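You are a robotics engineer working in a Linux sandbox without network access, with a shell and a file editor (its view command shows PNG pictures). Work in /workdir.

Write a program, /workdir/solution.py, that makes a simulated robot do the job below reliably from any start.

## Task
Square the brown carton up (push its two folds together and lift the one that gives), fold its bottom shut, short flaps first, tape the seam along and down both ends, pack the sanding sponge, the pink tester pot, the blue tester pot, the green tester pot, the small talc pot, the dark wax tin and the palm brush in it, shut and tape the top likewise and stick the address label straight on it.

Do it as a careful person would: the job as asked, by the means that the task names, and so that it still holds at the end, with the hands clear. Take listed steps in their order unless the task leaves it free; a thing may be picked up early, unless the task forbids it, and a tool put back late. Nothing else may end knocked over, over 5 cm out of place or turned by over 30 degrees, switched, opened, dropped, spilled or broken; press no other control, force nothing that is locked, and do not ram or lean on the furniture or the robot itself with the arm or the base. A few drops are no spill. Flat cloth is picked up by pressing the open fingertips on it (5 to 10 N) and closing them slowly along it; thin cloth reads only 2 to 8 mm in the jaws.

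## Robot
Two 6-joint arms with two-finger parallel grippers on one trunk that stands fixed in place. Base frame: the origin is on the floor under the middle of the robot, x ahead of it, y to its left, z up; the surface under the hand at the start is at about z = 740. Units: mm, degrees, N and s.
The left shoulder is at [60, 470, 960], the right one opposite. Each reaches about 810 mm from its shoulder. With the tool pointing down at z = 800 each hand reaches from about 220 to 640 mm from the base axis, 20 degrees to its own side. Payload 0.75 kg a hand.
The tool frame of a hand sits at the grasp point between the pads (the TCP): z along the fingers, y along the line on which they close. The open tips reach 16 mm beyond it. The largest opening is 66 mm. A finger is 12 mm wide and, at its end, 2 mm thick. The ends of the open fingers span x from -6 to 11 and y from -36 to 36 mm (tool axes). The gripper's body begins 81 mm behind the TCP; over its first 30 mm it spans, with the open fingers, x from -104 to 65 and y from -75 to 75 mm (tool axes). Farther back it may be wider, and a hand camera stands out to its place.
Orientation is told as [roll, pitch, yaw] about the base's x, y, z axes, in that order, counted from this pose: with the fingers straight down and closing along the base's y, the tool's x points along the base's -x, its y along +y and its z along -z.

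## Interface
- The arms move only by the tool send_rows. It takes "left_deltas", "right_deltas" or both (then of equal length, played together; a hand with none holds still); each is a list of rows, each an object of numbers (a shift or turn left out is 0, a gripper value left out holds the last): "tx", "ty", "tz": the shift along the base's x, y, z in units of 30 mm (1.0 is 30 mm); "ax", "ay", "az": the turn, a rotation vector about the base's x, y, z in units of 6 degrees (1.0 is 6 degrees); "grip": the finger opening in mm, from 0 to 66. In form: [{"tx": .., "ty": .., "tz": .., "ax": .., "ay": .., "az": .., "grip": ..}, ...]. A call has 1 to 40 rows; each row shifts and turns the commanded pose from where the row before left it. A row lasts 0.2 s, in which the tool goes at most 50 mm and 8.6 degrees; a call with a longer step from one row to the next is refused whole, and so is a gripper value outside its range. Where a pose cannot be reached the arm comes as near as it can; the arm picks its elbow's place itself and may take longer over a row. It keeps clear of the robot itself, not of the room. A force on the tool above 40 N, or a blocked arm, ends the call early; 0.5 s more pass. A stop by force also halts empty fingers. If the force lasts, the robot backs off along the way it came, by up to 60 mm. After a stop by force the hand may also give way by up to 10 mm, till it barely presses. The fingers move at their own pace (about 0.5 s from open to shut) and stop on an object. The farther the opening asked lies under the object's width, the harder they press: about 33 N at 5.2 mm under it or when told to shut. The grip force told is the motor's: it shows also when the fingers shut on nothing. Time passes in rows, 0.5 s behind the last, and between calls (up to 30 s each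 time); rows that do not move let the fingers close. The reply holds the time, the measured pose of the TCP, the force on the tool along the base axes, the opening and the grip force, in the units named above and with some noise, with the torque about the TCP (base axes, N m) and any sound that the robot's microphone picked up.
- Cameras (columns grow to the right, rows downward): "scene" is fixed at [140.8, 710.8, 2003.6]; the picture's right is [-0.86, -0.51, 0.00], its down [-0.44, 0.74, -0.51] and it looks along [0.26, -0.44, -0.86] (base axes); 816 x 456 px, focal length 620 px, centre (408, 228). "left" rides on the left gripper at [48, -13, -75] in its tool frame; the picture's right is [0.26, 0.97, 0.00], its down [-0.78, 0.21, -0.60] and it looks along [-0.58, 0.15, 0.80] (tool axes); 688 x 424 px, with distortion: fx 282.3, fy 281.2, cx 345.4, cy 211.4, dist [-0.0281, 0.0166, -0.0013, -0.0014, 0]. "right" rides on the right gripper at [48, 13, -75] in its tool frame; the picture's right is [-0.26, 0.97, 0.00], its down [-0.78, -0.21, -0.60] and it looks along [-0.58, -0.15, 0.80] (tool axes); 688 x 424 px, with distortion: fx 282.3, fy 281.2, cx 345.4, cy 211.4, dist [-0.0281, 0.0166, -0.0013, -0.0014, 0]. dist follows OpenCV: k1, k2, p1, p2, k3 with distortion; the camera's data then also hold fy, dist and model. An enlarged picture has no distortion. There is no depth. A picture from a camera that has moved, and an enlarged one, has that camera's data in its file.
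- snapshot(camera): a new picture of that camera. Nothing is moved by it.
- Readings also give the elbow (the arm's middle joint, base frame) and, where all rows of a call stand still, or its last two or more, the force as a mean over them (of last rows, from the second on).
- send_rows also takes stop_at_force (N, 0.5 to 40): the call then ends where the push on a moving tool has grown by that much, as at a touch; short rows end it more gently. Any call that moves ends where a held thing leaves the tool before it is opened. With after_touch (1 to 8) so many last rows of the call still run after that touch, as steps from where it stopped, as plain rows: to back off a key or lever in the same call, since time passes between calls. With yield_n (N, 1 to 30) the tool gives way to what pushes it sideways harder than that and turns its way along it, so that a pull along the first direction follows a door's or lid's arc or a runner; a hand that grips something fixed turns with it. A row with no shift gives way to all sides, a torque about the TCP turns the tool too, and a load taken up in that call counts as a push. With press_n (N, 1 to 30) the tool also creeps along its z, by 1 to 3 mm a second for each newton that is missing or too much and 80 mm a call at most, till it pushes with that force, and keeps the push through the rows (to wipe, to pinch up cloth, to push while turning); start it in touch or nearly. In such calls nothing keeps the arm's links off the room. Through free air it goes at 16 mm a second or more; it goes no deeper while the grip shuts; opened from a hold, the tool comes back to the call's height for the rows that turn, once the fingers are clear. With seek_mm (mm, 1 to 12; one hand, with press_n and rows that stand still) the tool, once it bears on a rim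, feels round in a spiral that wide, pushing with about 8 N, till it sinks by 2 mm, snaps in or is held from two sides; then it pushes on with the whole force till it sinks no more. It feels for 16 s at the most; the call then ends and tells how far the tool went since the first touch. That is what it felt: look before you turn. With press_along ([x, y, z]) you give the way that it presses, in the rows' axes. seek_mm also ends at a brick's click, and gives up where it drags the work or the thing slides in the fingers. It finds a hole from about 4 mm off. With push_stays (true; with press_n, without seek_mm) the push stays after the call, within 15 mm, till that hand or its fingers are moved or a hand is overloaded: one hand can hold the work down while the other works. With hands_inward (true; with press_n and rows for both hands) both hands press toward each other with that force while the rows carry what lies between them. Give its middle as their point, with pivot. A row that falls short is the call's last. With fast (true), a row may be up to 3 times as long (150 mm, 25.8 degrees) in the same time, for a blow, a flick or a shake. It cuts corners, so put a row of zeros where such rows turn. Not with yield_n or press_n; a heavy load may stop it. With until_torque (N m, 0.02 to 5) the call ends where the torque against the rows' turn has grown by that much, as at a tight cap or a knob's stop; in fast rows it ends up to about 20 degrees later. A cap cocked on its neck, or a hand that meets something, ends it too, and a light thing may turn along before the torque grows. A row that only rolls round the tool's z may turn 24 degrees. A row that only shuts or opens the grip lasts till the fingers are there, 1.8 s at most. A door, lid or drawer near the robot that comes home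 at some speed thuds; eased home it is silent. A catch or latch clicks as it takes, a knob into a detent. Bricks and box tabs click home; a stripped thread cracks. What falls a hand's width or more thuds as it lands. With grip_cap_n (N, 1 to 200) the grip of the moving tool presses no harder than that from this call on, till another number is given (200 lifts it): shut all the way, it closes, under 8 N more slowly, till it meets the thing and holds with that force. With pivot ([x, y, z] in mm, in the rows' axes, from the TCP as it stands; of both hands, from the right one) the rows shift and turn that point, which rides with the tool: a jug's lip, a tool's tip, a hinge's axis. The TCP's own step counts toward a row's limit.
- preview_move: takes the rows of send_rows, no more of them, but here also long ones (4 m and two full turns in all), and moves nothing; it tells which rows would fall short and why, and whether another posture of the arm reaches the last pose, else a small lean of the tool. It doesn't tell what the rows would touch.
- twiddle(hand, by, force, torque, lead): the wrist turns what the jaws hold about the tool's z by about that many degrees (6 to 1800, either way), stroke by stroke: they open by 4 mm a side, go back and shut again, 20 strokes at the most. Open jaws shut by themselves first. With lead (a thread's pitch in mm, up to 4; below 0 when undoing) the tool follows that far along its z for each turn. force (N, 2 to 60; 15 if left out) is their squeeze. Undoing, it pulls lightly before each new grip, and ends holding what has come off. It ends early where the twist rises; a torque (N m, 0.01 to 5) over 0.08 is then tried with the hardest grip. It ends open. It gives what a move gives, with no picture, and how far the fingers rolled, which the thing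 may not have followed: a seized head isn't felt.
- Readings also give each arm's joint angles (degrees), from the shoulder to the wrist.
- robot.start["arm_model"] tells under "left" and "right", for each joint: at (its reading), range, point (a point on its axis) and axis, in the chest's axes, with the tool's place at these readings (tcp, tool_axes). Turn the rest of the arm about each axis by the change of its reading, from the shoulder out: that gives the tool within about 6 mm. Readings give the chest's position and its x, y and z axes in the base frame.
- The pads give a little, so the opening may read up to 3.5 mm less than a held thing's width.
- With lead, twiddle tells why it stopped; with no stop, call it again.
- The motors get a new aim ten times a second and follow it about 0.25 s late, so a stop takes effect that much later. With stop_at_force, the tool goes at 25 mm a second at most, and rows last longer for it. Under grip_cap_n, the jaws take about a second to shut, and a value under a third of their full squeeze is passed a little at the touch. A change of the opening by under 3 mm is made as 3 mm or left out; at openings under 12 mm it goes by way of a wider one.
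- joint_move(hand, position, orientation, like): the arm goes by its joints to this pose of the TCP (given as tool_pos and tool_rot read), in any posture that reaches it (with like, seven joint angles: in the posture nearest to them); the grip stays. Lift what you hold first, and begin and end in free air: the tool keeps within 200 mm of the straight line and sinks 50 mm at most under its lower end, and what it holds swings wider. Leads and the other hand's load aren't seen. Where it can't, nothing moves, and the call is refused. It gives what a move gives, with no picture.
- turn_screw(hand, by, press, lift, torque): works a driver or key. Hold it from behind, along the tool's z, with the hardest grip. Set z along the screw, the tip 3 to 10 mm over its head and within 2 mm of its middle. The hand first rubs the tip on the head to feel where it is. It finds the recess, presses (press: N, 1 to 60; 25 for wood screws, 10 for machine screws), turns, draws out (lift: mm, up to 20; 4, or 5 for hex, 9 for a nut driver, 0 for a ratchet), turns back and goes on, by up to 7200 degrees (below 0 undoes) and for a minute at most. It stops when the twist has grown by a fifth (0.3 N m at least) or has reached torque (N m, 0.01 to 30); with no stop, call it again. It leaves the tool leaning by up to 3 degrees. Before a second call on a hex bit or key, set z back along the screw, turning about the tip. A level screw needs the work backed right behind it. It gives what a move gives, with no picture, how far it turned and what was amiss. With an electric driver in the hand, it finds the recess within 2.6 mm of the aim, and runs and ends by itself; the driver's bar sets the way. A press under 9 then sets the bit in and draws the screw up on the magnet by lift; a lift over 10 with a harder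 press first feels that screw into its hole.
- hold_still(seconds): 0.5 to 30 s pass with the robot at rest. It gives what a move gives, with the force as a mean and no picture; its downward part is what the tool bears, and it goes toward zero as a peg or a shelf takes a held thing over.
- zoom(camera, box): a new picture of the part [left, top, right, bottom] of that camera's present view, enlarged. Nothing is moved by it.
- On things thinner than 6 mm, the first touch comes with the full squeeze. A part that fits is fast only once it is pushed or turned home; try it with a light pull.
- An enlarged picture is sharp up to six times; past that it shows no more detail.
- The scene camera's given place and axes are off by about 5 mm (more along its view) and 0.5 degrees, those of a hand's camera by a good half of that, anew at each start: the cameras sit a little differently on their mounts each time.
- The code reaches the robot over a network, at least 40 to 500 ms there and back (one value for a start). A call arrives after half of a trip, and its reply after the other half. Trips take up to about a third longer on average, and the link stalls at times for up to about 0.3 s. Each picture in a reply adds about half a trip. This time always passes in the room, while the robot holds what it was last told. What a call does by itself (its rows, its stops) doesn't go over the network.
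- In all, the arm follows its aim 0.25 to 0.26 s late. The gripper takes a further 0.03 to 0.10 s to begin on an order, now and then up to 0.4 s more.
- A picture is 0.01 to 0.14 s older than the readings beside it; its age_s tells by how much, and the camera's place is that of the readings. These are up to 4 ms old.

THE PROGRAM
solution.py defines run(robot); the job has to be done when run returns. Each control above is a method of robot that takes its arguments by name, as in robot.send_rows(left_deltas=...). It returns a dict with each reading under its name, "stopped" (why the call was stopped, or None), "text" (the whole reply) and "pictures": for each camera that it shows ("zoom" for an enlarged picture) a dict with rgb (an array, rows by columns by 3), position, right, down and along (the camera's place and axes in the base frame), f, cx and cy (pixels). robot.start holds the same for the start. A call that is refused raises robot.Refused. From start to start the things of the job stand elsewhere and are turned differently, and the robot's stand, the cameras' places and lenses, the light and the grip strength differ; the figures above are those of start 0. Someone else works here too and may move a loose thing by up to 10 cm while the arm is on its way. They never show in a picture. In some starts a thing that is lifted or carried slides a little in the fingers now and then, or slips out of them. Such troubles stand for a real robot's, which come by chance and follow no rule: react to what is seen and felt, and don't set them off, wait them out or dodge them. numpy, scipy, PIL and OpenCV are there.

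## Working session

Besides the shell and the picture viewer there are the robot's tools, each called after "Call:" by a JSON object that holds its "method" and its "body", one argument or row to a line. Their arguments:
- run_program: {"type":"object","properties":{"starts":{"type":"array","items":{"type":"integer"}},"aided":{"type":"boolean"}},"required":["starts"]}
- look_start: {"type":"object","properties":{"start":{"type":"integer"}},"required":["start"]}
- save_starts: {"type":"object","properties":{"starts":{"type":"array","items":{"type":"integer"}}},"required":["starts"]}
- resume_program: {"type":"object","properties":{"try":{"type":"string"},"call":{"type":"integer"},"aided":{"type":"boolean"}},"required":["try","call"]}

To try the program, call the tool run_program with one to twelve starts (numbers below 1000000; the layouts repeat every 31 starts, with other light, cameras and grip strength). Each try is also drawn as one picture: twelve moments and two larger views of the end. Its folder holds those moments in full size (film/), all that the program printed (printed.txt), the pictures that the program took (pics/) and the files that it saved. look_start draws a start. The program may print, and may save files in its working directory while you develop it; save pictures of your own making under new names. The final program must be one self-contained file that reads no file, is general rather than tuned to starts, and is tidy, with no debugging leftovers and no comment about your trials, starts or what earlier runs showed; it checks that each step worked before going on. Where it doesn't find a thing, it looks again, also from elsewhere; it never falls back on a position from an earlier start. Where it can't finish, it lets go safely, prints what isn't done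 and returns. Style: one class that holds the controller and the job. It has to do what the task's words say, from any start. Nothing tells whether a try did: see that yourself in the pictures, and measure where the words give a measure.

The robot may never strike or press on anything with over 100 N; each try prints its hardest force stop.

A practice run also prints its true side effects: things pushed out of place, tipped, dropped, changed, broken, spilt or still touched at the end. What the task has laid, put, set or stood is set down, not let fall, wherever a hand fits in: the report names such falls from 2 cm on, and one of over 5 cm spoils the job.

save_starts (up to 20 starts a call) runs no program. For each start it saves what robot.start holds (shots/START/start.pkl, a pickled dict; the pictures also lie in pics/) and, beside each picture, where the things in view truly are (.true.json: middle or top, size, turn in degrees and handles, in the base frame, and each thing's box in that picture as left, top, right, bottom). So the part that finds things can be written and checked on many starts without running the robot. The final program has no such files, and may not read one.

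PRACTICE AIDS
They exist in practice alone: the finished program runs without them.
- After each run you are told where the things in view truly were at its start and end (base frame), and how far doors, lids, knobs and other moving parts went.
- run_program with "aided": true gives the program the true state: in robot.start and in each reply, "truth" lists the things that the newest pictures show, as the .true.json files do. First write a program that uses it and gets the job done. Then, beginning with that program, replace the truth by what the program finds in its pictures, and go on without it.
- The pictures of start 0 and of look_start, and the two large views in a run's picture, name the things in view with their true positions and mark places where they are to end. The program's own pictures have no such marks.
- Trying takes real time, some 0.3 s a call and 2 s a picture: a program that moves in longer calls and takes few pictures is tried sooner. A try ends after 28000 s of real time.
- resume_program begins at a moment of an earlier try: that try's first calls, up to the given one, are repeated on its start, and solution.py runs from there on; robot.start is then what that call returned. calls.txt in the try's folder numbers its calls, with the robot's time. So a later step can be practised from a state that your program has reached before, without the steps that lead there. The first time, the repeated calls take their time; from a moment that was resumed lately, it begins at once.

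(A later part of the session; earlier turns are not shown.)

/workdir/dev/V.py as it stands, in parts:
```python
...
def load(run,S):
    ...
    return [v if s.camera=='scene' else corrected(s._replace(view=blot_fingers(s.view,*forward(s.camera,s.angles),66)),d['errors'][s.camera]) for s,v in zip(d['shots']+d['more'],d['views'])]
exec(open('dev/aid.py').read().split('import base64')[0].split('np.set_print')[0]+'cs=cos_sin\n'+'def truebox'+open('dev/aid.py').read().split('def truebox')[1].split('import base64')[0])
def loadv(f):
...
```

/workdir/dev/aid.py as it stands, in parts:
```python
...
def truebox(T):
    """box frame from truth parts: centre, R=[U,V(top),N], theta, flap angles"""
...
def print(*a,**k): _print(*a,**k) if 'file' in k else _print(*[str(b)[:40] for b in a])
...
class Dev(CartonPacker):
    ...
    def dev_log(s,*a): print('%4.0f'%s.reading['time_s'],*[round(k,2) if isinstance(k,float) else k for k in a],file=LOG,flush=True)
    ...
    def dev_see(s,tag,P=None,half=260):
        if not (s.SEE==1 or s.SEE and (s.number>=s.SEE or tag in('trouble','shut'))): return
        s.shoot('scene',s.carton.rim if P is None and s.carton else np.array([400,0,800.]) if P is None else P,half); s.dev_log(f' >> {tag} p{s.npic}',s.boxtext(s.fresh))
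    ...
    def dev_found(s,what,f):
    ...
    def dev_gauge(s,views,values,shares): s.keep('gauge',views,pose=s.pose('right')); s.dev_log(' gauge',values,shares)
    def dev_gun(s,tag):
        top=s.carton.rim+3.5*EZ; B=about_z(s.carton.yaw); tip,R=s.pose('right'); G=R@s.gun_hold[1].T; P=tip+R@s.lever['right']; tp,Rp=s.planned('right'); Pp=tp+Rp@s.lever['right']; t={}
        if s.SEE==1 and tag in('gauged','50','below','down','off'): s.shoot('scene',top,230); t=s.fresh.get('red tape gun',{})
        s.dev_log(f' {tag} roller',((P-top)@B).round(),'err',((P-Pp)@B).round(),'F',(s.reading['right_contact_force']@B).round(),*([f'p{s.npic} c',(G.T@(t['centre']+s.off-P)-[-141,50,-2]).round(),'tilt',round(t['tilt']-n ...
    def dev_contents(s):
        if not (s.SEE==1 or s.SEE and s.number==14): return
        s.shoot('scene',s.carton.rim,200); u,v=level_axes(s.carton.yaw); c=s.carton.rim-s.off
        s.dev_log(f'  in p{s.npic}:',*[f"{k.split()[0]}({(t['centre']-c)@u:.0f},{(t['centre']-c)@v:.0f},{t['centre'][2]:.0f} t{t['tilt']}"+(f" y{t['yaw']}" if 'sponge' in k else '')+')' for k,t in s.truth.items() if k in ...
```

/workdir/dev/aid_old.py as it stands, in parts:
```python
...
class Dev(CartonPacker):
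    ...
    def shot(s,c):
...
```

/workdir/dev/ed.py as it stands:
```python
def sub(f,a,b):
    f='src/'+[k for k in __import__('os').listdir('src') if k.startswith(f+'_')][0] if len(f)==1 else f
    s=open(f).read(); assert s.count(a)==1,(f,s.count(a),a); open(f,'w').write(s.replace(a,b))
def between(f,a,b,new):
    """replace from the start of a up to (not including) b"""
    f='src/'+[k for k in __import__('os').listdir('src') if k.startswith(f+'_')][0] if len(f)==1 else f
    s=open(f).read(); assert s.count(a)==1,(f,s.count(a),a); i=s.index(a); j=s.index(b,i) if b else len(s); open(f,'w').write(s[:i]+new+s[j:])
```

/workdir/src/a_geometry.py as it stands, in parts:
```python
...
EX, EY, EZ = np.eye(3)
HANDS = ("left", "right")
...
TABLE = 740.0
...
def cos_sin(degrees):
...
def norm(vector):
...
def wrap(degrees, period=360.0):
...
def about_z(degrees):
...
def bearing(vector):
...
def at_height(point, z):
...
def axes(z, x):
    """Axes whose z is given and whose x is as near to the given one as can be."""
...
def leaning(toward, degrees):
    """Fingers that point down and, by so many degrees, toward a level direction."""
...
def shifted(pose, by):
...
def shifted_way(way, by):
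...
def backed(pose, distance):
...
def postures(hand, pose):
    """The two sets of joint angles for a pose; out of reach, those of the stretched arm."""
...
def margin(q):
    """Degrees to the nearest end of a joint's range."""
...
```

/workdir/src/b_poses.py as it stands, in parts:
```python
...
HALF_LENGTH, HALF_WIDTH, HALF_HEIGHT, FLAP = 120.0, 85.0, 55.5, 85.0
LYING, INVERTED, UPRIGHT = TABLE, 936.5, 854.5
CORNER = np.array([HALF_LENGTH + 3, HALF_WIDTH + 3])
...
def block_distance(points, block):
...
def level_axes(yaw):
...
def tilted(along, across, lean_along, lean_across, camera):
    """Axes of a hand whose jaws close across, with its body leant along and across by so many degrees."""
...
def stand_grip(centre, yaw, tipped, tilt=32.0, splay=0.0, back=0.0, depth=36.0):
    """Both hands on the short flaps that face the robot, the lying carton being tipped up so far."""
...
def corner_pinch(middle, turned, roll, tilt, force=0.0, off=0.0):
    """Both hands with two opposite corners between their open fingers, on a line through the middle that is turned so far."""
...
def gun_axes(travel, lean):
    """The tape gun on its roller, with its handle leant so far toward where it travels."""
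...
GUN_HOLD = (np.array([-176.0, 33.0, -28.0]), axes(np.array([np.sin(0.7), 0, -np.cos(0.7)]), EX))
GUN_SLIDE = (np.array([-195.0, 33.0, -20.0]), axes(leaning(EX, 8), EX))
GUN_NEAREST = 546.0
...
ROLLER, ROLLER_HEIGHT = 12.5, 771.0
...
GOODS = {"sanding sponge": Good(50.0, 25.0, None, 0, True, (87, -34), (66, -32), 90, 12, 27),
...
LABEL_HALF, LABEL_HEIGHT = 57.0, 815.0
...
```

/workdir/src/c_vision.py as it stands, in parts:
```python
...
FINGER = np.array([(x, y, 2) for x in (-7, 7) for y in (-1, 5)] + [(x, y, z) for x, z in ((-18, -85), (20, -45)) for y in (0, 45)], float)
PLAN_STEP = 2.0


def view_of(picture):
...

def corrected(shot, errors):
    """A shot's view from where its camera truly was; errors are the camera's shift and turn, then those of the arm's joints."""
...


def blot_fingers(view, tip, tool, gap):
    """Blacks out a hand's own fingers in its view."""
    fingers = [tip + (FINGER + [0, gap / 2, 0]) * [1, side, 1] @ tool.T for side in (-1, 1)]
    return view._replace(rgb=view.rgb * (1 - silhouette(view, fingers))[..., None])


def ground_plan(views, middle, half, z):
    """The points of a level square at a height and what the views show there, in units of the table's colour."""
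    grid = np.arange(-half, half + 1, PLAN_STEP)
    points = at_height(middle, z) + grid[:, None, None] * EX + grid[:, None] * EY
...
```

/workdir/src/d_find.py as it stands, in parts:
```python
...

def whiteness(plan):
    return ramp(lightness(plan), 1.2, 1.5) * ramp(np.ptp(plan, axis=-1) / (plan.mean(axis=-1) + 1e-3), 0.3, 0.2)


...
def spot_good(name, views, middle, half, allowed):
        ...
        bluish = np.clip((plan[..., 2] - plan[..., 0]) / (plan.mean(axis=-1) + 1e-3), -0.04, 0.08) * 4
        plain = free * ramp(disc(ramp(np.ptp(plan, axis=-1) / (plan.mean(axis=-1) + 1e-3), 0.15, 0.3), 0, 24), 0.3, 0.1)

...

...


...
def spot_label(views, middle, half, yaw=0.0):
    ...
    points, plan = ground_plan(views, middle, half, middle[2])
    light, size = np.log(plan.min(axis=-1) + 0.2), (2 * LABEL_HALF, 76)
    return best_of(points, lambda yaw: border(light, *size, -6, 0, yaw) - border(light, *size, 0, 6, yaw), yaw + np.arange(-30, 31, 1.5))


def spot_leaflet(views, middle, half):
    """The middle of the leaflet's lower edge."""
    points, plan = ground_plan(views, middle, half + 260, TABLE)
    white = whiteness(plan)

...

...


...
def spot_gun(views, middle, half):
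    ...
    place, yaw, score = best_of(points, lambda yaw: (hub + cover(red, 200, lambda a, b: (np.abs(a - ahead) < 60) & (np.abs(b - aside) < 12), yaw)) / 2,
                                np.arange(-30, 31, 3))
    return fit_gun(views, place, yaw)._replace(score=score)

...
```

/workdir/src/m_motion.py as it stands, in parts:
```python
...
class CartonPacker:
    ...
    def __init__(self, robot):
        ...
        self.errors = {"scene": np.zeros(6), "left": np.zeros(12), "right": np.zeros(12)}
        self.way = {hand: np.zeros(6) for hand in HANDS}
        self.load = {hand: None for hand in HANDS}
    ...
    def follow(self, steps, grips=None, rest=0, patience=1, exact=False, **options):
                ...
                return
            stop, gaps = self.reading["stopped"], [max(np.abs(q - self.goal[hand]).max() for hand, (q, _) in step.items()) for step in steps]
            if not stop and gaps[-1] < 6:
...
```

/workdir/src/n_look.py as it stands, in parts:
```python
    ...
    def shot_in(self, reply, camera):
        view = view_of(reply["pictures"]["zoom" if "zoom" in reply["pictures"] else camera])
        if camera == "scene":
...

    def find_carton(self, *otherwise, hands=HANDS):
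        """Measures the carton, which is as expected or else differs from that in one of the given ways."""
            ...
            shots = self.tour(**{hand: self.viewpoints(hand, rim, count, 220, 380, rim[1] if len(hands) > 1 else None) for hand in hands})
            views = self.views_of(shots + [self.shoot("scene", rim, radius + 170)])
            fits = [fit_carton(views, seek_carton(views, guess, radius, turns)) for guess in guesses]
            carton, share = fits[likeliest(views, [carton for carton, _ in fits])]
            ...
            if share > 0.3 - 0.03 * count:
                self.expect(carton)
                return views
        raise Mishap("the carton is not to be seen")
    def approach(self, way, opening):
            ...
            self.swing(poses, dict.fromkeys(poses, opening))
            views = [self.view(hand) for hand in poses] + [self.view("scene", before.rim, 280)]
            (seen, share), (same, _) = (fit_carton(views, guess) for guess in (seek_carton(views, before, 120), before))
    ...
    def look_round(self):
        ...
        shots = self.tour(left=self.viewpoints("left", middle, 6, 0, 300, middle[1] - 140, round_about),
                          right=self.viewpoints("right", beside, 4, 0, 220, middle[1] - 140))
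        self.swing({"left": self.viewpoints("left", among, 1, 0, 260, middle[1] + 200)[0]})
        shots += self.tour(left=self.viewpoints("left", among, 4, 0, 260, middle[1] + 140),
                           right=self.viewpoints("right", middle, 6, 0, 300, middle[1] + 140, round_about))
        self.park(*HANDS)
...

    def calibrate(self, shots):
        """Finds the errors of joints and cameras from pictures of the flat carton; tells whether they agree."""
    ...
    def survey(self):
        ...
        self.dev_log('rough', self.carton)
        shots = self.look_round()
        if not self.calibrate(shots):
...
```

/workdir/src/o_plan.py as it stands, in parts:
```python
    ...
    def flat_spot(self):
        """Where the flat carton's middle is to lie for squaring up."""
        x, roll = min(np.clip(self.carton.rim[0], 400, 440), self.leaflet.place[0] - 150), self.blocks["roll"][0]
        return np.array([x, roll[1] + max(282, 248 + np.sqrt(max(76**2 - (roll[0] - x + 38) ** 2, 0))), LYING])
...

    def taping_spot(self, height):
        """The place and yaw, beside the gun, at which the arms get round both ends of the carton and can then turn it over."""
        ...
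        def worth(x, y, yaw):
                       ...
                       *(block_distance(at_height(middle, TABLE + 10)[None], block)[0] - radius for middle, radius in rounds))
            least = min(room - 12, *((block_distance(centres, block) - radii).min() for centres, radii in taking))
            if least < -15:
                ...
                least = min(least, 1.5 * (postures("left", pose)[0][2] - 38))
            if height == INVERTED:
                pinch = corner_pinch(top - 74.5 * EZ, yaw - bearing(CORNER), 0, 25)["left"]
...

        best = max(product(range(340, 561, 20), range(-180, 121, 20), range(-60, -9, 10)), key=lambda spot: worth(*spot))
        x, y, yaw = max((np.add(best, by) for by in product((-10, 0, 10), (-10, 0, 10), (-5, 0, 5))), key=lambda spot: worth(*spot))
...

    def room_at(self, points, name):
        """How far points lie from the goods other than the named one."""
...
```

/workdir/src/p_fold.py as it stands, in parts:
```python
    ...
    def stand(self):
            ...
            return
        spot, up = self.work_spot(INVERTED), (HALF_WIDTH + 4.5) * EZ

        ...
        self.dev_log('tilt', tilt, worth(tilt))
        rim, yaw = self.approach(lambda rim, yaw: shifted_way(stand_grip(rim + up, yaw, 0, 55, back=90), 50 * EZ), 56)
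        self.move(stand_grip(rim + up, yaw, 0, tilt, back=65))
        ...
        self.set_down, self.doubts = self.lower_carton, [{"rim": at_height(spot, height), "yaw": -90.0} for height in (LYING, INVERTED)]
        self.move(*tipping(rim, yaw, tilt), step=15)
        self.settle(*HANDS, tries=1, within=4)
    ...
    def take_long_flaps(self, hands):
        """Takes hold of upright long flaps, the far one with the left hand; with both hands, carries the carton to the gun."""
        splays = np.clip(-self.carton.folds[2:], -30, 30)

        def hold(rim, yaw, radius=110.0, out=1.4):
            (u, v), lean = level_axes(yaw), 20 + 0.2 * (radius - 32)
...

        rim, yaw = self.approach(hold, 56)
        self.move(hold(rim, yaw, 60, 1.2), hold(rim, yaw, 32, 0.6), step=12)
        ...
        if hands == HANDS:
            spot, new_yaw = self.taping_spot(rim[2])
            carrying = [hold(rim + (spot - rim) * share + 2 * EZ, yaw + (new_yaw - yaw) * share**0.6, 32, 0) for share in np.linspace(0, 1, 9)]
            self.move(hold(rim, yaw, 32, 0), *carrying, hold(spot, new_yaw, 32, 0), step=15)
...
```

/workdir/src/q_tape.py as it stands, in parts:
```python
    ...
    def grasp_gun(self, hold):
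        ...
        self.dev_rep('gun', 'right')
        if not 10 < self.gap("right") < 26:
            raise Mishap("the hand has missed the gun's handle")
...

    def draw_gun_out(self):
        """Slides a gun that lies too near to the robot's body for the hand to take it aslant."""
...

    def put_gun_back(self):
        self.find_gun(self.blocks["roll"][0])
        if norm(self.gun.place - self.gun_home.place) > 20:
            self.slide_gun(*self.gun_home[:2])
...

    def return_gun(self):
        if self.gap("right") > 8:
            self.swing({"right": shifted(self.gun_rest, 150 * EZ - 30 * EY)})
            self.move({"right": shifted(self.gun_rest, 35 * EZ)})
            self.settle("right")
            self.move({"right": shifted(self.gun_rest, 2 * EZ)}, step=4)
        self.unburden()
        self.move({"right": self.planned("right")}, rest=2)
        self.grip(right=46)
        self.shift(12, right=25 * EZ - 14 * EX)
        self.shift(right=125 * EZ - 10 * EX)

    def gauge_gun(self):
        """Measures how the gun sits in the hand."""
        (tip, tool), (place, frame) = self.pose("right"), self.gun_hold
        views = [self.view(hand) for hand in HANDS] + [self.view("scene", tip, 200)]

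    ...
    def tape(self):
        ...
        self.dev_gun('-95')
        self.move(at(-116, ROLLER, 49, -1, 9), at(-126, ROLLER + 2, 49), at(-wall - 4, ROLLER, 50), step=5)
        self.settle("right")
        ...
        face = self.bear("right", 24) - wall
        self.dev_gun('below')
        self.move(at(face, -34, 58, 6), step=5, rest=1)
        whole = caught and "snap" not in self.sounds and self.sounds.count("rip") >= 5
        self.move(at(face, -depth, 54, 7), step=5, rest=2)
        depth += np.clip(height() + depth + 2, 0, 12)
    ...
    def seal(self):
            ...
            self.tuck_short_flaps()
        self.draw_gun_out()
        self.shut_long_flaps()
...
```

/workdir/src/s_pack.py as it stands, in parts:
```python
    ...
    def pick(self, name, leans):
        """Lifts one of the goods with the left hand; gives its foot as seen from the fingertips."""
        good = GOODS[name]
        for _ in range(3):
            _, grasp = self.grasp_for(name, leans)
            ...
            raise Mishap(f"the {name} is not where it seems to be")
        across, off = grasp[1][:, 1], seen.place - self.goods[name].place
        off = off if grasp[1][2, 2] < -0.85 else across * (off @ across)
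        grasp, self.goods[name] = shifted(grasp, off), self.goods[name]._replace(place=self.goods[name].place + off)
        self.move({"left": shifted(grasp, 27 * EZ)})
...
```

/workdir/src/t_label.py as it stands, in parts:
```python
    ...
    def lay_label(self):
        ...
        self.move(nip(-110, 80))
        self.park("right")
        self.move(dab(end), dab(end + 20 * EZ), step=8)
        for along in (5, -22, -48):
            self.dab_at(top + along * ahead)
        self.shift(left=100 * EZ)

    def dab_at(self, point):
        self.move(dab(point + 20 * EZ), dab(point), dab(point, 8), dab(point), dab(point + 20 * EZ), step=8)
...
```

View /workdir/tmp/m.png

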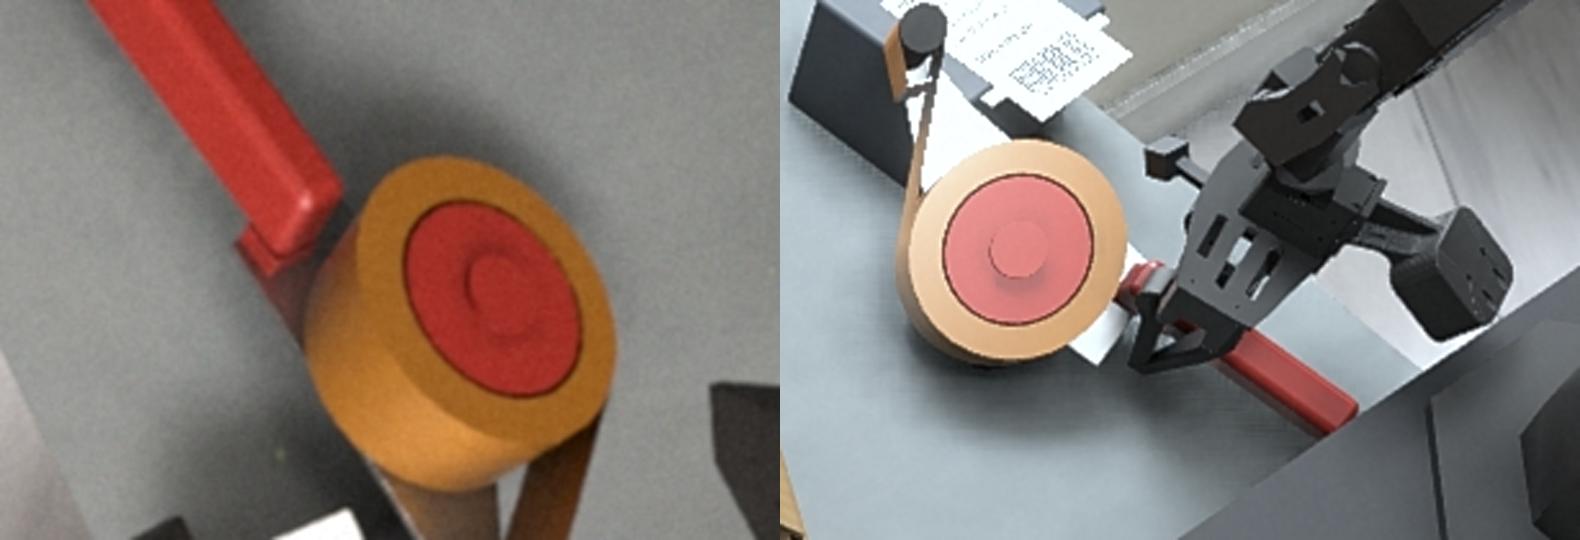

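```bash
cd /workdir && cp -r src src_084 && cat > tmp/e.py <<'E'
exec(open('dev/ed.py').read())
# gun
sub('b','GUN_SLIDE = (np.array([-195.0, 33.0, -20.0]), axes(leaning(EX, 8), EX))','GUN_SLIDE = (np.array([-202.0, 33.0, -20.0]), axes(leaning(EX, 8), -EX))')
sub('q','if not 10 < self.gap("right") < 26:','if not 10 < self.gap("right") < (26 if hold is GUN_HOLD else 36):')
between('q','    def draw_gun_out(self):','    def put_gun_back','''    def lay_gun_ready(self):
        """Slides a gun that has gone astray, or lies too near to the robot's body, to where the hand can take it aslant."""
        place, yaw, _ = self.gun_home
        place = place + max(GUN_NEAREST + 10 - place[0], 0) * EX
        if self.gun.place[0] < GUN_NEAREST or norm(self.gun.place - place) > 30 or abs(wrap(self.gun.yaw - yaw)) > 10:
            self.slide_gun(place, yaw)

''')
sub('q','self.draw_gun_out()','self.lay_gun_ready()')
sub('q','if norm(self.gun.place - self.gun_home.place) > 20:','if norm(self.gun.place - self.gun_home.place) > 20 or abs(wrap(self.gun.yaw - self.gun_home.yaw)) > 12:')
between('q','    def return_gun(self):','    def gauge_gun','''    def return_gun(self):
        """Lays the gun down where it was taken or, if it has slipped out, sees where it has got to."""
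        if self.gap("right") < 8:
            self.unburden()
            return self.find_gun(self.blocks["roll"][0])
        self.swing({"right": shifted(self.gun_rest, 150 * EZ - 30 * EY)})
        self.move({"right": shifted(self.gun_rest, 35 * EZ)})
        self.settle("right")
        self.move({"right": shifted(self.gun_rest, 2 * EZ)}, step=4)
        self.unburden()
        self.move({"right": self.planned("right")}, rest=2)
        self.grip(right=46)
        self.shift(12, right=25 * EZ - 14 * EX)
        self.shift(right=125 * EZ - 10 * EX)

''')
sub('m','''            stop, gaps = self.reading["stopped"]''','''            if self.load["right"] is not None and self.gap("right") < 8:
                raise Mishap("the gun has slipped out of the hand")
            stop, gaps = self.reading["stopped"]''')
sub('d','np.arange(-30, 31, 3))\n    return fit_gun','np.arange(-180, 180, 4))\n    return fit_gun')
# near corner
between('q','        self.move(at(-116, ROLLER, 49, -1, 9)',"        self.dev_gun('below')",'''        self.move(at(-115, ROLLER, 51, -1, 13), step=5)
        self.dev_gun('-115')
        self.move(at(-130, ROLLER, 52, 0, 13), step=4)
        self.dev_gun('-130')
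        self.move(at(-wall - 10, ROLLER, 53, 0, 13), step=4, rest=1)
        self.dev_gun('past')
        self.move(at(-wall - 8, -12, 60), step=4)
        self.settle("right", tries=1)
        self.dev_gun('ready')
        self.move(at(-wall, -12, 60, 6), step=4, rest=1)
        self.dev_gun('push')
        face = self.bear("right", 18) - wall
''')
sub('q',"        self.move(at(face, -34, 58, 6), step=5, rest=1)\n","        self.move(at(face, -34, 58, 6), step=5, rest=1)\n        self.dev_gun('-34')\n")
between('dev/aid.py','    def dev_gun(s,tag):','    def dev_contents','''    def dev_gun(s,tag):
        top=s.carton.rim+3.5*EZ; B=about_z(s.carton.yaw); tip,R=s.pose('right'); G=R@s.gun_hold[1].T; P=tip+R@s.lever['right']; tp,Rp=s.planned('right'); Pp=tp+Rp@s.lever['right']; t={}; more=[]
        if s.SEE in(1,4) or s.SEE==15==s.number: s.shoot('scene',top,230); t=s.fresh.get('red tape gun',{})
        if t and t.get('handles'):
            b=truebox(s.fresh); c0=at_height(b[0],top[2]) if b else top-s.off
            z=lambda p:complex(*((np.array(p)-c0)@B)[[0,2]]); C,H=z(t['centre']),z(t['handles'][0]); d=(H-C)/abs(H-C); e=complex(-89.4,-18)/abs(complex(-89.4,-18)); r=C+d/e*complex(141,-50)
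            lean=np.degrees(np.angle(-d/e))-90; more=[f'TRUE {r.real:.0f},{r.imag:.0f} lean {lean:.0f}/{np.degrees(np.arctan2((G[:,0]@B)[0],-G[2,0])):.0f} box {((c0+s.off-top)@B)[:2].round()} p{s.npic}']
        s.dev_log(f' {tag} roller',((P-top)@B).round(),'err',((P-Pp)@B).round(),f'g{s.gap("right"):.1f}',*more)
''')
sub('dev/aid.py',"s.SEE and (s.number>=s.SEE or tag in('trouble','shut'))","s.SEE and (s.number>=max(s.SEE,16) or tag in('trouble','shut'))")
# pick
between('s','''        good = GOODS[name]
        for _ in range(3):''','        across, off =','''        good, confirmed = GOODS[name], False
        for _ in range(3):
            known, (_, grasp) = self.goods[name], self.grasp_for(name, leans)
            if margin(postures("left", grasp)[0]) < 0:
                raise Mishap(f"the {name} is out of reach")
            self.swing({"left": backed(shifted(grasp, 40 * EZ), 40)}, {"left": 66})
            self.move({"left": shifted(grasp, 42 * EZ)})
            seen = spot_good(name, [self.view("left")], known.place, 60, self.may_hold_goods)
            self.dev_found(name, seen)
            clear = norm(seen.place - known.place) < 22 and seen.score > 0.2
            if clear or confirmed:
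                break
            self.shift(left=50 * EZ)
            self.find_good(name)
            confirmed = norm(self.goods[name].place - known.place) < 8
        else:
            raise Mishap(f"the {name} is not where it seems to be")
''')
sub('s','''        across, off = grasp[1][:, 1], seen.place - self.goods[name].place
''','''        across, off = grasp[1][:, 1], (seen.place - known.place) * clear
''')
sub('s','shifted(grasp, off), self.goods[name]._replace(place=self.goods[name].place + off)','shifted(grasp, off), known._replace(place=known.place + off)')
# label
sub('t','''        self.park("right")
        self.move(dab(end), dab(end + 20 * EZ), step=8)
''','''        self.move(dab(end), dab(end + 20 * EZ), step=8)
        self.shift(left=70 * EZ + 110 * EY)
        self.park("left")
        self.park("right")
        self.hover_to_dab(top)
''')
between('d','''    light, size = np.log(plan.min''','\n\ndef spot_leaflet','''    light, size = np.log(plan.min(axis=-1) + 0.2), (2 * LABEL_HALF, 76)
    pale = ramp(saturation(plan), 0.4, 0.25)

    def score(yaw):
        return (border(light, *size, -6, 0, yaw) - border(light, *size, 0, 6, yaw)) * ramp(border(pale, *size, -38, 0, yaw), 0.4, 0.8)

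    return best_of(points, score, yaw + np.arange(-30, 31, 1.5))
''')
sub('d','''def whiteness(plan):
    return ramp(lightness(plan), 1.2, 1.5) * ramp(np.ptp(plan, axis=-1) / (plan.mean(axis=-1) + 1e-3), 0.3, 0.2)
''','''def saturation(plan):
    return np.ptp(plan, axis=-1) / (plan.mean(axis=-1) + 1e-3)


def whiteness(plan):
    return ramp(lightness(plan), 1.2, 1.5) * ramp(saturation(plan), 0.3, 0.2)
''')
sub('d','ramp(np.ptp(plan, axis=-1) / (plan.mean(axis=-1) + 1e-3), 0.15, 0.3)','ramp(saturation(plan), 0.15, 0.3)')
E
python3 tmp/e.py && cat > tmp/lab.py <<'E'
exec(open('dev/V.py').read())
for f in sorted(glob.glob('runs/08*/v*_label.pkl')):
    d=loadv(f); c=d['got']; r=spot_label(d['views'],c.rim+3.5*EZ,150,c.yaw); t=d['truth'].get('address label')
    print(f[5:],round(r.score,2),((r.place-c.rim)@about_z(c.yaw))[:2].round(),t and t['centre'][2])
E
python3 tmp/lab.py; cat tmp/plan.py
```

```text
084_start1/v041_label.pkl 0.11 [ 37. 163.] 815.0
084_start1/v043_label.pkl 0.48 [-1.  2.] 855.0
084_start10/v047_label.pkl 0.14 [ -76. -161.] 815.0
084_start10/v050_label.pkl 0.45 [-3. -4.] 855.0
084_start16/v041_label.pkl 0.11 [ 82. 135.] 815.0
084_start5/v036_label.pkl 0.15 [-30. 155.] 815.0
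import sys,glob,time; sys.path.insert(0,'dev')
exec(open('dev/V.py').read().split('def draw')[0].replace('[a-l]','[a-y]')); import json
def truth(s):
    T={}
    for f in glob.glob(f'shots/{s}/pics/*.true.json'):
        for t in json.load(open(f))['things']: T[t['name']]=t
    return T
class P(CartonPacker):
    def __init__(s,S):
        T=truth(S); s.goal={h:postures(h,(np.array([280.0,-SIDE[h]*620,1090.0]),axes(leaning(EX,15),-EX)))[0] for h in HANDS}; s.carried={h:[] for h in HANDS}; s.gun_hold=GUN_HOLD
        s.blocks={"deck":DECK}; G=np.array(T['red tape gun']['centre'],float) if 'red tape gun' in T else at_height(T['address label']['centre'],769)+[-58,139,0]
        s.note_gun(Found(at_height(G+[141,-45,0],771),2,1)); roll=s.blocks['roll'][0]
        s.label=Found(np.array(T['address label']['centre'],float),0,1); s.blocks["feeder"]=upright_block(s.label.place+25*EX,0,65,60,815)
        foot=at_height(G+[170,550,0],TABLE); slope=about_y(27); s.leaflet=Found(foot,0,1)
        s.bench=np.array([[roll[0]-248,roll[1]+50],[foot[0],roll[1]+820]]); s.blocks["leaflet"]=(foot+slope@[100,290,150],slope,np.array([100,500,150.0]))
        s.blocks["sill"]=upright_block(roll+427*EX,0,200,1200,815); s.blocks["back"]=upright_block(roll+517*EX,0,200,1200,2000)
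        s.goods={k:Found(at_height(T[k]['centre'],TABLE+GOODS[k].height),T[k]['yaw'],1) for k in GOODS if k in T}
        i=T['brown carton inside']; u,v=level_axes(i['yaw']); s.expect(Carton(at_height(np.array(i['top'])+49.5*v+85*u,LYING),i['yaw'],2,np.zeros(4))); s.G=G; s.has='red tape gun' in T
    def dev_log(s,*a): s.said=a
if __name__=='__main__':
  for S in range(20):
    p=P(S); t=time.time(); n=[k.split()[0] for k in p.goods if min(p.out_of_the_way(m[None])[0]-r for m,r in discs(k,p.goods[k]))<0]
    out=[S,p.has,p.G[:2],'flat',p.carton.rim[:2].round(),p.flat_spot()[:2].round(),n]
    p.goods={}
    for H in (INVERTED,UPRIGHT): sp,yaw=p.taping_spot(H); out.append(np.round(p.said[1:]))
    p.expect(Carton(sp,yaw,90,np.full(4,90.))); p.label_plan(); print(*out,np.round([*p.said[1],p.said[2]]),round(time.time()-t,1))
```

```bash
cd /workdir && cat > tmp/col.py <<'E'
exec(open('dev/V.py').read())
import re
def lv(v): return View(cv2.imdecode(np.frombuffer(v[0],np.uint8),1)[...,::-1].astype(np.float32),*v[1:])
for d in sorted(glob.glob('runs/08[34]_*/cal.pkl'),key=lambda s:int(s.split('start')[1].split('/')[0])):
    shots=[Shot(c,lv(v),a) for c,v,a in pickle.load(open(d,'rb'))]
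    st=pickle.load(open(d.replace('cal','state_1'),'rb')); c=Carton(*st['carton']); out=''
    for cam in('scene','left','right'):
        card=[];tab=[]
        for s in shots:
            if s.camera!=cam: continue
            m=silhouette(s.view,solids_of(c)); p=s.view.rgb[m>0]; card.append(p[brownness(p)>0.06])
            ring=cv2.dilate(m,np.ones((61,61),np.uint8))-cv2.dilate(m,np.ones((41,41),np.uint8)); p=s.view.rgb[ring>0]; tab.append(p[p.sum(1)>150])
        card=np.vstack(card); tab=np.vstack(tab); k=np.median(card/np.maximum(card[:,1:2],1),axis=0); g=np.array([1.22,1,.72])/k; t=np.median(tab,axis=0)
        out+=f' | {cam[0]} {k[0]:.2f} {k[2]:.2f} br {np.median(brownness(card)):.2f}>{np.median(brownness(card*g)):.2f} tab {brownness(t):5.2f}>{brownness(t*g):5.2f}'
    print(d.split('start')[1][:2].strip('/').rjust(2),out)
E
python3 tmp/col.py
```

```text
 0  | s 1.23 0.71 br 0.16>0.16 tab  0.03> 0.02 | l 1.24 0.71 br 0.17>0.16 tab  0.01> 0.00 | r 1.20 0.72 br 0.15>0.15 tab  0.01> 0.01
 1  | s 1.21 0.70 br 0.16>0.16 tab  0.01> 0.00 | l 1.25 0.70 br 0.17>0.16 tab  0.02> 0.01 | r 1.24 0.70 br 0.17>0.15 tab  0.02> 0.00
 2  | s 1.22 0.71 br 0.16>0.16 tab  0.04> 0.03 | l 1.20 0.74 br 0.14>0.16 tab -0.01> 0.01 | r 1.22 0.71 br 0.15>0.15 tab  0.01> 0.01
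 3  | s 1.28 0.68 br 0.18>0.16 tab  0.02>-0.01 | l 1.21 0.74 br 0.14>0.16 tab -0.00> 0.01 | r 1.18 0.74 br 0.14>0.16 tab -0.02> 0.00
 4  | s 1.18 0.72 br 0.15>0.16 tab  0.00> 0.01 | l 1.22 0.72 br 0.16>0.16 tab  0.00> 0.00 | r 1.24 0.71 br 0.16>0.16 tab  0.02> 0.01
 5  | s 1.13 0.75 br 0.12>0.16 tab -0.01> 0.02 | l 1.24 0.69 br 0.17>0.16 tab  0.02> 0.01 | r 1.17 0.74 br 0.14>0.16 tab -0.02> 0.00
 6  | s 1.18 0.71 br 0.15>0.16 tab  0.03> 0.04 | l 1.25 0.72 br 0.16>0.16 tab  0.02> 0.01 | r 1.22 0.72 br 0.16>0.16 tab  0.01> 0.01
 7  | s 1.30 0.68 br 0.19>0.16 tab  0.04> 0.00 | l 1.21 0.71 br 0.16>0.16 tab  0.01> 0.01 | r 1.24 0.68 br 0.18>0.16 tab  0.05> 0.03
 8  | s 1.23 0.70 br 0.17>0.16 tab  0.03> 0.01 | l 1.21 0.72 br 0.16>0.16 tab  0.00> 0.00 | r 1.25 0.72 br 0.16>0.16 tab  0.01> 0.01
 9  | s 1.23 0.71 br 0.16>0.16 tab  0.03> 0.02 | l 1.24 0.68 br 0.17>0.16 tab  0.03> 0.01 | r 1.29 0.66 br 0.19>0.15 tab  0.04> 0.00
10  | s 1.23 0.70 br 0.17>0.16 tab  0.01> 0.00 | l 1.17 0.72 br 0.14>0.16 tab -0.02>-0.00 | r 1.23 0.65 br 0.18>0.16 tab  0.04> 0.01
11  | s 1.23 0.71 br 0.16>0.16 tab  0.02> 0.02 | l 1.20 0.73 br 0.15>0.16 tab -0.00> 0.01 | r 1.24 0.70 br 0.17>0.16 tab  0.02> 0.01Traceback (most recent call last):
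  File "/workdir/tmp/col.py", line 6, in <module>
    st=pickle.load(open(d.replace('cal','state_1'),'rb')); c=Carton(*st['carton']); out=''
                   ~~~~^^^^^^^^^^^^^^^^^^^^^^^^^^^^^^^^^
FileNotFoundError: [Errno 2] No such file or directory: 'runs/084_start12/state_1.pkl'
```

```bash
cd /workdir && cat > tmp/e.py <<'E'
exec(open('dev/ed.py').read())
sub('c','PLAN_STEP = 2.0\n','PLAN_STEP = 2.0\nCARD_COLOUR = np.array([1.22, 1.0, 0.72])\n')
sub('c','''def corrected(shot, errors):''','''def colour_gains(views, solids):
    """The gains that give the card, which lies about where the solids are, its true colour in these views."""
    card = np.vstack([view.rgb[(silhouette(view, solids) > 0) & (brownness(view.rgb) > 0.06)] for view in views])
    return CARD_COLOUR / np.median(card / np.maximum(card[:, 1:2], 1), axis=0) if len(card) > 5000 else np.ones(3)


def balanced(view, gains):
    return view._replace(rgb=view.rgb * gains.astype(np.float32))


def blotted(view, solids):
    return view._replace(rgb=view.rgb * (1 - silhouette(view, solids))[..., None])


def corrected(shot, errors):''')
between('c','''    fingers = [tip + (FINGER''','\n\ndef ground_plan','''    return blotted(view, [tip + (FINGER + [0, gap / 2, 0]) * [1, side, 1] @ tool.T for side in (-1, 1)])
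''')
sub('m','''        self.way = {hand''','''        self.gains = {camera: np.ones(3) for camera in self.errors}
        self.way = {hand''')
sub('n','''view = view_of(reply["pictures"]["zoom" if "zoom" in reply["pictures"] else camera])''','''view = balanced(view_of(reply["pictures"]["zoom" if "zoom" in reply["pictures"] else camera]), self.gains[camera])''')
sub('n','''        self.park("right")
        shots = self.tour(left=self.viewpoints("left", middle, 6''','''        self.park("right")
        shots = [self.shoot("scene", middle, 480)]
        shots += self.tour(left=self.viewpoints("left", middle, 6''')
sub('n','''                          right=self.viewpoints("right", beside, 4, 0, 220, middle[1] - 140))
        self.swing({"left": self.viewpoints("left", among, 1, 0, 260, middle[1] + 200)[0]})
''','''                           right=self.viewpoints("right", beside, 4, 0, 220, middle[1] - 140))
        self.swing({"left": self.viewpoints("left", among, 1, 0, 260, middle[1] + 200)[0]})
        shots.append(self.shoot("scene", middle, 480))
''')
sub('n','''    def calibrate(self, shots):''','''    def balance_colours(self, shots):
        """Takes each camera's colour cast out of these pictures of the flat carton, and out of all later ones."""
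        gains = {camera: colour_gains([shot.view for shot in shots if shot.camera == camera], solids_of(self.carton)) for camera in self.gains}
        self.gains = {camera: self.gains[camera] * gains[camera] for camera in gains}
        self.dev_log('gains', *(100 * k for k in self.gains.values()))
        return [shot._replace(view=balanced(shot.view, gains[shot.camera])) for shot in shots]

    def calibrate(self, shots):''')
sub('n','shots = self.look_round()','shots = self.balance_colours(self.look_round())')
sub('n','''    def find_carton(self, *otherwise''','''    def without_gun(self, views):
        """The views with the lying gun, whose roll is as brown as card, blacked out."""
        return [blotted(view, gun_solids(self.gun.place, about_z(self.gun.yaw))) for view in views]

    def find_carton(self, *otherwise''')
sub('n','''            views = self.views_of(shots + [self.shoot("scene", rim, radius + 170)])
''','''            whole = self.views_of(shots + [self.shoot("scene", rim, radius + 170)])
            views = self.without_gun(whole)
''')
sub('n','''                self.expect(carton)
                return views''','''                self.expect(carton)
                return whole''')
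sub('n','views = [self.view(hand) for hand in poses] + [self.view("scene", before.rim, 280)]','views = self.without_gun([self.view(hand) for hand in poses] + [self.view("scene", before.rim, 280)])')
sub('o','np.clip(self.carton.rim[0], 400, 440)','np.clip(self.carton.rim[0], 425, 440)')
between('p','        spot, up = self.work_spot(INVERTED)','        rim, yaw = self.approach(lambda rim, yaw: shifted_way(stand_grip','''        up, nearest = (HALF_WIDTH + 4.5) * EZ, [self.bench[0, 0] + 95, self.blocks["roll"][0][1] + 205, INVERTED]
        spots = [np.maximum(self.work_spot(INVERTED) - [back, aside, 0], nearest) for back in (0, 20, 40) for aside in (0, 20, 40)]

        def tipping(rim, yaw, tilt, spot):
            for tipped in range(0, 91, 15):
                share, (c, s) = tipped / 90, cos_sin(tipped)
                middle = at_height(rim + (spot - rim) * share, TABLE + 140 * s + 88 * c + 25)
                yield stand_grip(middle, yaw + (-90 - yaw) * share, tipped, tilt, 20 * share)

        def worth(tilt, spot):
            ways = [stand_grip(self.carton.rim + up, self.carton.yaw, 0, tilt), *tipping(*self.carton[:2], tilt, spot)]
            return min(20, *(self.ease(hand, [way[hand] for way in ways], 0, ("goods", "carton", "arm")) for hand in HANDS))

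        tilt, spot = max(product((32, 36, 40, 44, 48, 52), spots), key=lambda plan: worth(*plan))
        self.dev_log('tilt', tilt, spot, worth(tilt, spot))
''')
sub('p','self.move(*tipping(rim, yaw, tilt), step=15)','self.move(*tipping(rim, yaw, tilt, spot), step=15)')
E
python3 tmp/e.py && cat > tmp/p7.py <<'E'
exec(open('tmp/plan.py').read().split("if __name__")[0])
for S in range(20):
    p=P(S); out=[S,p.G[:2]]; p.goods={}
    for H in (INVERTED,UPRIGHT):
        sp,yaw=p.taping_spot(H); u,v=level_axes(yaw); r=sp-HALF_WIDTH*v
        out+=[np.round(p.said[1:]),[int(postures('right',(r+a*u+47*EZ,tilted(u,v,l,0,-1)))[0][2]) for a,l in((58,20),(58,5),(30,5))]]
    print(*out)
E
python3 tmp/p7.py; cat tmp/p6.py | head -40
```

```text
0 [ 513. -322.] [420. -50. -35.  30.] [60, 65, 67] [450. -50. -30.  32.] [56, 65, 69]
1 [ 378. -373.] [ 330. -100.  -40.   31.] [96, 96, 97] [410. -80. -40.  24.] [84, 87, 89]
2 [ 393. -373.] [ 330. -100.  -40.   31.] [96, 96, 97] [410. -80. -40.  24.] [84, 87, 89]
3 [ 413. -272.] [380. -20. -30.  30.] [61, 65, 68] [450. -50. -30.  31.] [56, 65, 69]
4 [ 386. -324.] [390. -40. -30.  33.] [63, 68, 71] [430. -70. -35.  29.] [73, 78, 81]
5 [ 439. -227.] [380.   0. -30.  15.] [55, 60, 62] [440.  10. -30.  19.] [42, 51, 55]
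6 [ 389. -378.] [ 330. -100.  -40.   31.] [96, 96, 97] [410. -80. -40.  24.] [84, 87, 89]
7 [ 414. -171.] [420.  20. -30. -14.] [26, 38, 42] [450.  20. -30.   4.] [30, 43, 48]
8 [ 414. -221.] [360.   0. -30.  10.] [62, 65, 67] [440.   0. -30.  22.] [46, 55, 58]
9 [ 460. -230.] [360. -20. -30.  22.] [67, 70, 72] [440.  10. -30.  19.] [42, 51, 55]
10 [ 474. -282.] [390. -30. -30.  31.] [60, 65, 68] [450. -30. -30.  29.] [51, 60, 64]
11 [ 472. -327.] [380. -30. -30.  32.] [63, 68, 70] [450. -50. -30.  32.] [56, 65, 69]
12 [ 486. -223.] [390. -10. -30.  24.] [55, 60, 63] [440.  10. -30.  19.] [42, 51, 55]
13 [ 514. -221.] [410. -30. -30.  18.] [53, 60, 63] [440.  10. -30.  19.] [42, 51, 55]
14 [ 464. -221.] [370. -10. -30.  21.] [62, 65, 68] [440.  10. -30.  16.] [42, 51, 55]
15 [ 486. -233.] [390. -40. -35.  20.] [68, 71, 72] [440.  10. -30.  19.] [42, 51, 55]
16 [ 461. -326.] [380. -30. -30.  32.] [63, 68, 70] [450. -50. -30.  32.] [56, 65, 69]
17 [ 429. -275.] [380. -30. -30.  32.] [63, 68, 70] [450. -40. -30.  30.] [53, 63, 67]
18 [ 415. -329.] [380. -30. -30.  32.] [63, 68, 70] [440. -60. -30.  30.] [62, 70, 74]
19 [ 343. -274.] [380. -30. -30.  32.] [63, 68, 70] [410. -60. -40.  19.] [81, 84, 85]
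import sys; sys.argv=['x']; exec(open('tmp/plan.py').read().split("if __name__")[0])
def cp(middle, turned, tilt, askew, off=0.0):
    poses={}
    for hand in HANDS:
        inward=-SIDE[hand]*heading(turned); 
        corner=middle-inward*norm(CORNER); way=about_z(askew[hand])@inward
        frame=turn(np.cross(EZ,way)*tilt)@axes(way,EZ)
        poses[hand]=(corner+22*inward-off*way,frame)
    return poses
def e(hand,x,y,yaw,a):
    low=np.array([x,y,INVERTED-74.5]); first=yaw-bearing(CORNER); A=dict.fromkeys(HANDS,a); r=[]
    for w in (shifted_way(cp(low,first,35,A,65),30*EZ),cp(low,first,25,A)):
        q=postures(hand,w[hand])[0]; r+=[margin(q),1.5*(q[2]-32)]+([170-q[3]%360] if hand=='left' else [])
    return min(r)
for yaw in (-15,-30,-45,-60):
  print('yaw',yaw)
  for y in (-130,-40,50,120):
    print(y,' '.join('%d:'%x+'/'.join('%d'%max(e(h,x,y,yaw,a) for a in A) for A in ((0,),(-30,-15,0,15,30)) for h in HANDS).rjust(17) for x in (270,330,390,450,510)))
```

```bash
cd /workdir && cat > tmp/e.py <<'E'
exec(open('dev/ed.py').read())
between('p','''        def hold(rim, yaw, radius=110.0, out=1.4):''','        rim, yaw = self.approach(hold, 56)','''        spot, new_yaw = self.taping_spot(self.carton.rim[2])

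        def near(rim, yaw, lean, radius=32.0, out=0.0):
            u, v = level_axes(yaw)
            return rim - (HALF_WIDTH + out * splays[0]) * v + 58 * u + (radius + 15) * EZ, tilted(u, v, lean, 0, -1)

        def worth(lean):
            return min(33, self.ease("right", [near(*self.carton[:2], lean), near(spot, new_yaw, lean)], 0, ("goods", "carton", "arm")))

        def hold(rim, yaw, radius=110.0, out=1.4):
            u, v = level_axes(yaw)
            far = rim + (HALF_WIDTH + out * splays[1]) * v - 45 * u + radius * EZ, tilted(-u, v, 20 + 0.2 * (radius - 32), 0, 1)
            return {hand: far if hand == "left" else near(rim, yaw, slant, radius, out) for hand in hands}

        slant = max((20, 10, 0, -10), key=worth)
        self.dev_log('slant', slant, worth(slant))
''')
sub('p','''        splays = np.clip(-self.carton.folds[2:], -30, 30)

''','''        splays = np.clip(-self.carton.folds[2:], -30, 30)
''')
sub('p','''            spot, new_yaw = self.taping_spot(rim[2])
''','')
E
python3 tmp/e.py; cat > tmp/p7.py <<'E'
exec(open('tmp/plan.py').read().split("if __name__")[0])
import inspect
src=open('src/o_plan.py').read(); i=src.index('    def taping_spot'); j=src.index('    def room_at'); body=src[i:j]
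def variant(*subs):
    b=body
    for a,c in subs: assert a in b; b=b.replace(a,c)
    ns=dict(globals()); exec('class Q(P):\n'+b,ns); return ns['Q']
for name,Q in (('base',P),('noturn',variant(('if height == INVERTED','if False'))),('noturn+yaw',variant(('if height == INVERTED','if False'),('range(-60, -9, 10)','range(-80, 21, 10)'))),('yaw',variant(('range(-60, -9, 10)','range(-80, 21, 10)'))),('notake',variant(('least = min(room - 12, *((block_distance(centres, block) - radii).min() for centres, radii in taking))','least = room-12')))):
  for S in (7,8):
    p=Q(S); out=[name,S]; p.goods={}
    for H in (INVERTED,UPRIGHT): sp,yaw=p.taping_spot(H); out+=[np.round(p.said[1:])]
    print(*out)
p=P(7); p.goods={}
for H in (INVERTED,UPRIGHT):
  sp,yaw=p.taping_spot(H); u,v=level_axes(yaw)
  for along, up, lean in ((150, -50, 4), (120, 25, 4), (-138, -14, 60), (-136, -60, 54)): print(postures("right", p.on_gun(sp + along * u + up * EZ, gun_axes(-u, lean)))[0].round())
  print('left',postures("left", corner_pinch(sp - 74.5 * EZ, yaw - bearing(CORNER), 0, 25)["left"])[0].round(),postures("right", corner_pinch(sp - 74.5 * EZ, yaw - bearing(CORNER), 0, 25)["right"])[0].round())
E
python3 tmp/p7.py
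```

```text
base 7 [420.  20. -30. -14.] [450.  20. -30.   4.]
base 8 [360.   0. -30.  10.] [440.   0. -30.  22.]
noturn 7 [340.  40. -20.   6.] [450.  20. -30.   4.]
noturn 8 [340.  10. -25.  27.] [440.   0. -30.  22.]
noturn+yaw 7 [340.  40. -20.   6.] [450.  20. -30.   4.]
noturn+yaw 8 [340.  10. -25.  27.] [440.   0. -30.  22.]
yaw 7 [420.  20. -30. -14.] [450.  20. -30.   4.]
yaw 8 [360.   0. -30.  10.] [440.   0. -30.  22.]
notake 7 [420.  20. -30. -14.] [450.  20. -30.   4.]
notake 8 [360.   0. -30.  10.] [440.   0. -30.  22.]
[ 34.  35.  49.  22.  51. -35.]
[ 37.  38.  29.  16.  66. -25.]
[ 95.  51.  38. -70.  73.  16.]
[ 93.  47.  50. -68.  67.  26.]
left [ 34.  18. 138. 139.  45.  17.] [21. 51. 69. 67. 80. 62.]
[ 32.  42.  52.  28.  42. -43.]
[ 35.  39.  44.  21.  52. -33.]
[ 92.  53.  49. -75.  66.  29.]
[ 90.  51.  57. -74.  60.  38.]
left [ 31.  37. 129. 141.  54.   9.] [20. 67. 53. 66. 81. 61.]
```

```bash
cd /workdir && cat > tmp/p8.py <<'E'
exec(open('tmp/plan.py').read().split("if __name__")[0])
p=P(7); print(p.bench[0],p.work_spot(0))
for sp in ((340,40,-20),(350,30,-25),(360,30,-25),(380,30,-25),(360,40,-30),(340,60,-30),(340,10,-25),(380,-30,-30)):
    low=np.array([*sp[:2],INVERTED-74.5]); first=sp[2]-bearing(CORNER); u,v=level_axes(sp[2])
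    print(sp,'tape q3',[int(postures("right", p.on_gun(at_height(low,INVERTED) + a * u + up * EZ, gun_axes(-u, lean)))[0][2]) for a,up,lean in ((150, -50, 4), (120, 25, 4), (-138, -14, 60), (-136, -60, 54))])
    for t in (25,35,45):
        print('   ',t,*[postures('left',w['left'])[0].round().astype(int) for w in (shifted_way(corner_pinch(low,first,0,t+10,off=65),30*EZ),corner_pinch(low,first,0,t,off=45),corner_pinch(low,first,0,t))],postures('right',corner_pinch(low,first,0,t)['right'])[0].round().astype(int))
E
python3 tmp/p8.py
```

```text
[ 197.47 -109.79] [370.    45.21   0.  ]
(340, 40, -20) tape q3 [56, 42, 58, 66]
    25 [  60  -16  162 -169   21   -7] [  60    7  164 -175   56   -1] [  59   11  155 -176   51   -1] [28 49 72 65 83 59]
    35 [  60  -19  155 -120    3  -57] [  60   -3  160 -173   32   -3] [  59    3  151 -174   29   -3] [30 46 72 57 78 64]
    45 [  59  -17  148   -8   15 -169] [  59   -7  154 -167   12  -10] [  59    0  145 -168   10  -10] [32 43 72 47 74 71]
(350, 30, -25) tape q3 [63, 49, 47, 57]
    25 [ 47 -13 159 152  23  19] [ 47   8 161 165  54   3] [ 50  12 152 168  49   4] [26 45 80 67 79 56]
    35 [ 49 -15 152 102   8  70] [ 49   0 157 162  32   9] [ 51   5 148 164  29   9] [28 42 80 59 73 62]
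    45 [ 51 -14 145  22  16 151] [ 50  -5 151 145  13  27] [ 52   2 142 145  11  28] [31 39 80 49 70 70]
(360, 30, -25) tape q3 [60, 46, 48, 58]
    25 [ 45 -11 158 147  24  22] [ 45   9 159 162  54   4] [ 48  12 151 165  48   5] [25 47 77 67 79 57]
    35 [ 47 -14 151  99  10  71] [ 46   0 155 158  32  11] [ 49   6 147 160  28  11] [27 43 77 58 75 63]
    45 [ 49 -13 144  26  16 145] [ 48  -4 150 139  13  31] [ 50   3 141 138  11  34] [30 40 77 48 71 71]
(380, 30, -25) tape q3 [53, 37, 50, 59]
    25 [ 40  -9 155 139  25  27] [ 40  10 156 157  52   6] [ 44  14 148 160  47   7] [24 50 71 66 82 60]
    35 [ 43 -11 149  95  13  72] [ 42   2 153 151  32  15] [ 46   8 144 153  28  15] [26 46 71 57 77 66]
    45 [ 45 -10 141  31  17 137] [ 44  -1 147 128  15  39] [ 47   5 138 126  12  44] [29 44 70 47 74 72]
(360, 40, -30) tape q3 [64, 50, 16, 29]
    25 [ 32 -10 156 119  31  36] [ 32  10 158 142  55   8] [ 39  13 150 148  50  10] [26 43 85 71 74 55]
    35 [ 36 -13 150  86  20  73] [ 35   1 154 135  35  21] [ 41   6 146 139  31  22] [28 39 85 62 68 63]
    45 [ 40 -13 144  42  22 119] [ 39  -3 149 111  20  48] [ 43   3 141 112  17  51] [31 37 83 51 65 72]
(340, 60, -30) tape q3 [65, 50, 16, 16]
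    25 [ 30 -15 161 116  32  38] [ 30   8 163 141  58   6] [ 38  10 156 148  53   8] [29 42 88 73 71 55]
    35 [ 35 -19 155  83  22  74] [ 34  -3 160 134  37  20] [ 41   3 152 141  33  19] [32 38 87 63 65 63]
    45 [ 39 -18 149  41  23 119] [ 38  -8 154 112  21  46] [ 43  -1 147 116  18  46] [35 36 85 52 62 73]
(340, 10, -25) tape q3 [70, 58, 56, 64]
    25 [ 54 -11 157 166  22   9] [ 54   9 159 173  53   2] [ 56  13 150 174  48   2] [24 43 86 67 79 53]
    35 [ 55 -13 151 121   4  55] [ 55   1 155 171  31   4] [ 56   6 146 172  27   4] [26 39 86 59 73 59]
    45 [ 56 -12 143  11  14 166] [ 56  -3 149 162  11  14] [ 57   4 140 161   9  16] [29 35 86 49 69 67]
(380, -30, -30) tape q3 [73, 62, 62, 70]
    25 [ 44   0 145 134  25  31] [ 44  14 146 153  47  10] [ 48  18 137 155  42  11] [18 42 87 66 79 51]
    35 [ 46  -2 139  89  14  77] [ 46   9 142 145  29  20] [ 49  14 133 145  25  22] [20 38 88 58 74 58]
    45 [ 48  -1 131  32  19 135] [ 48   6 136 115  14  52] [ 50  12 127 105  11  64] [23 34 88 49 69 65]
```

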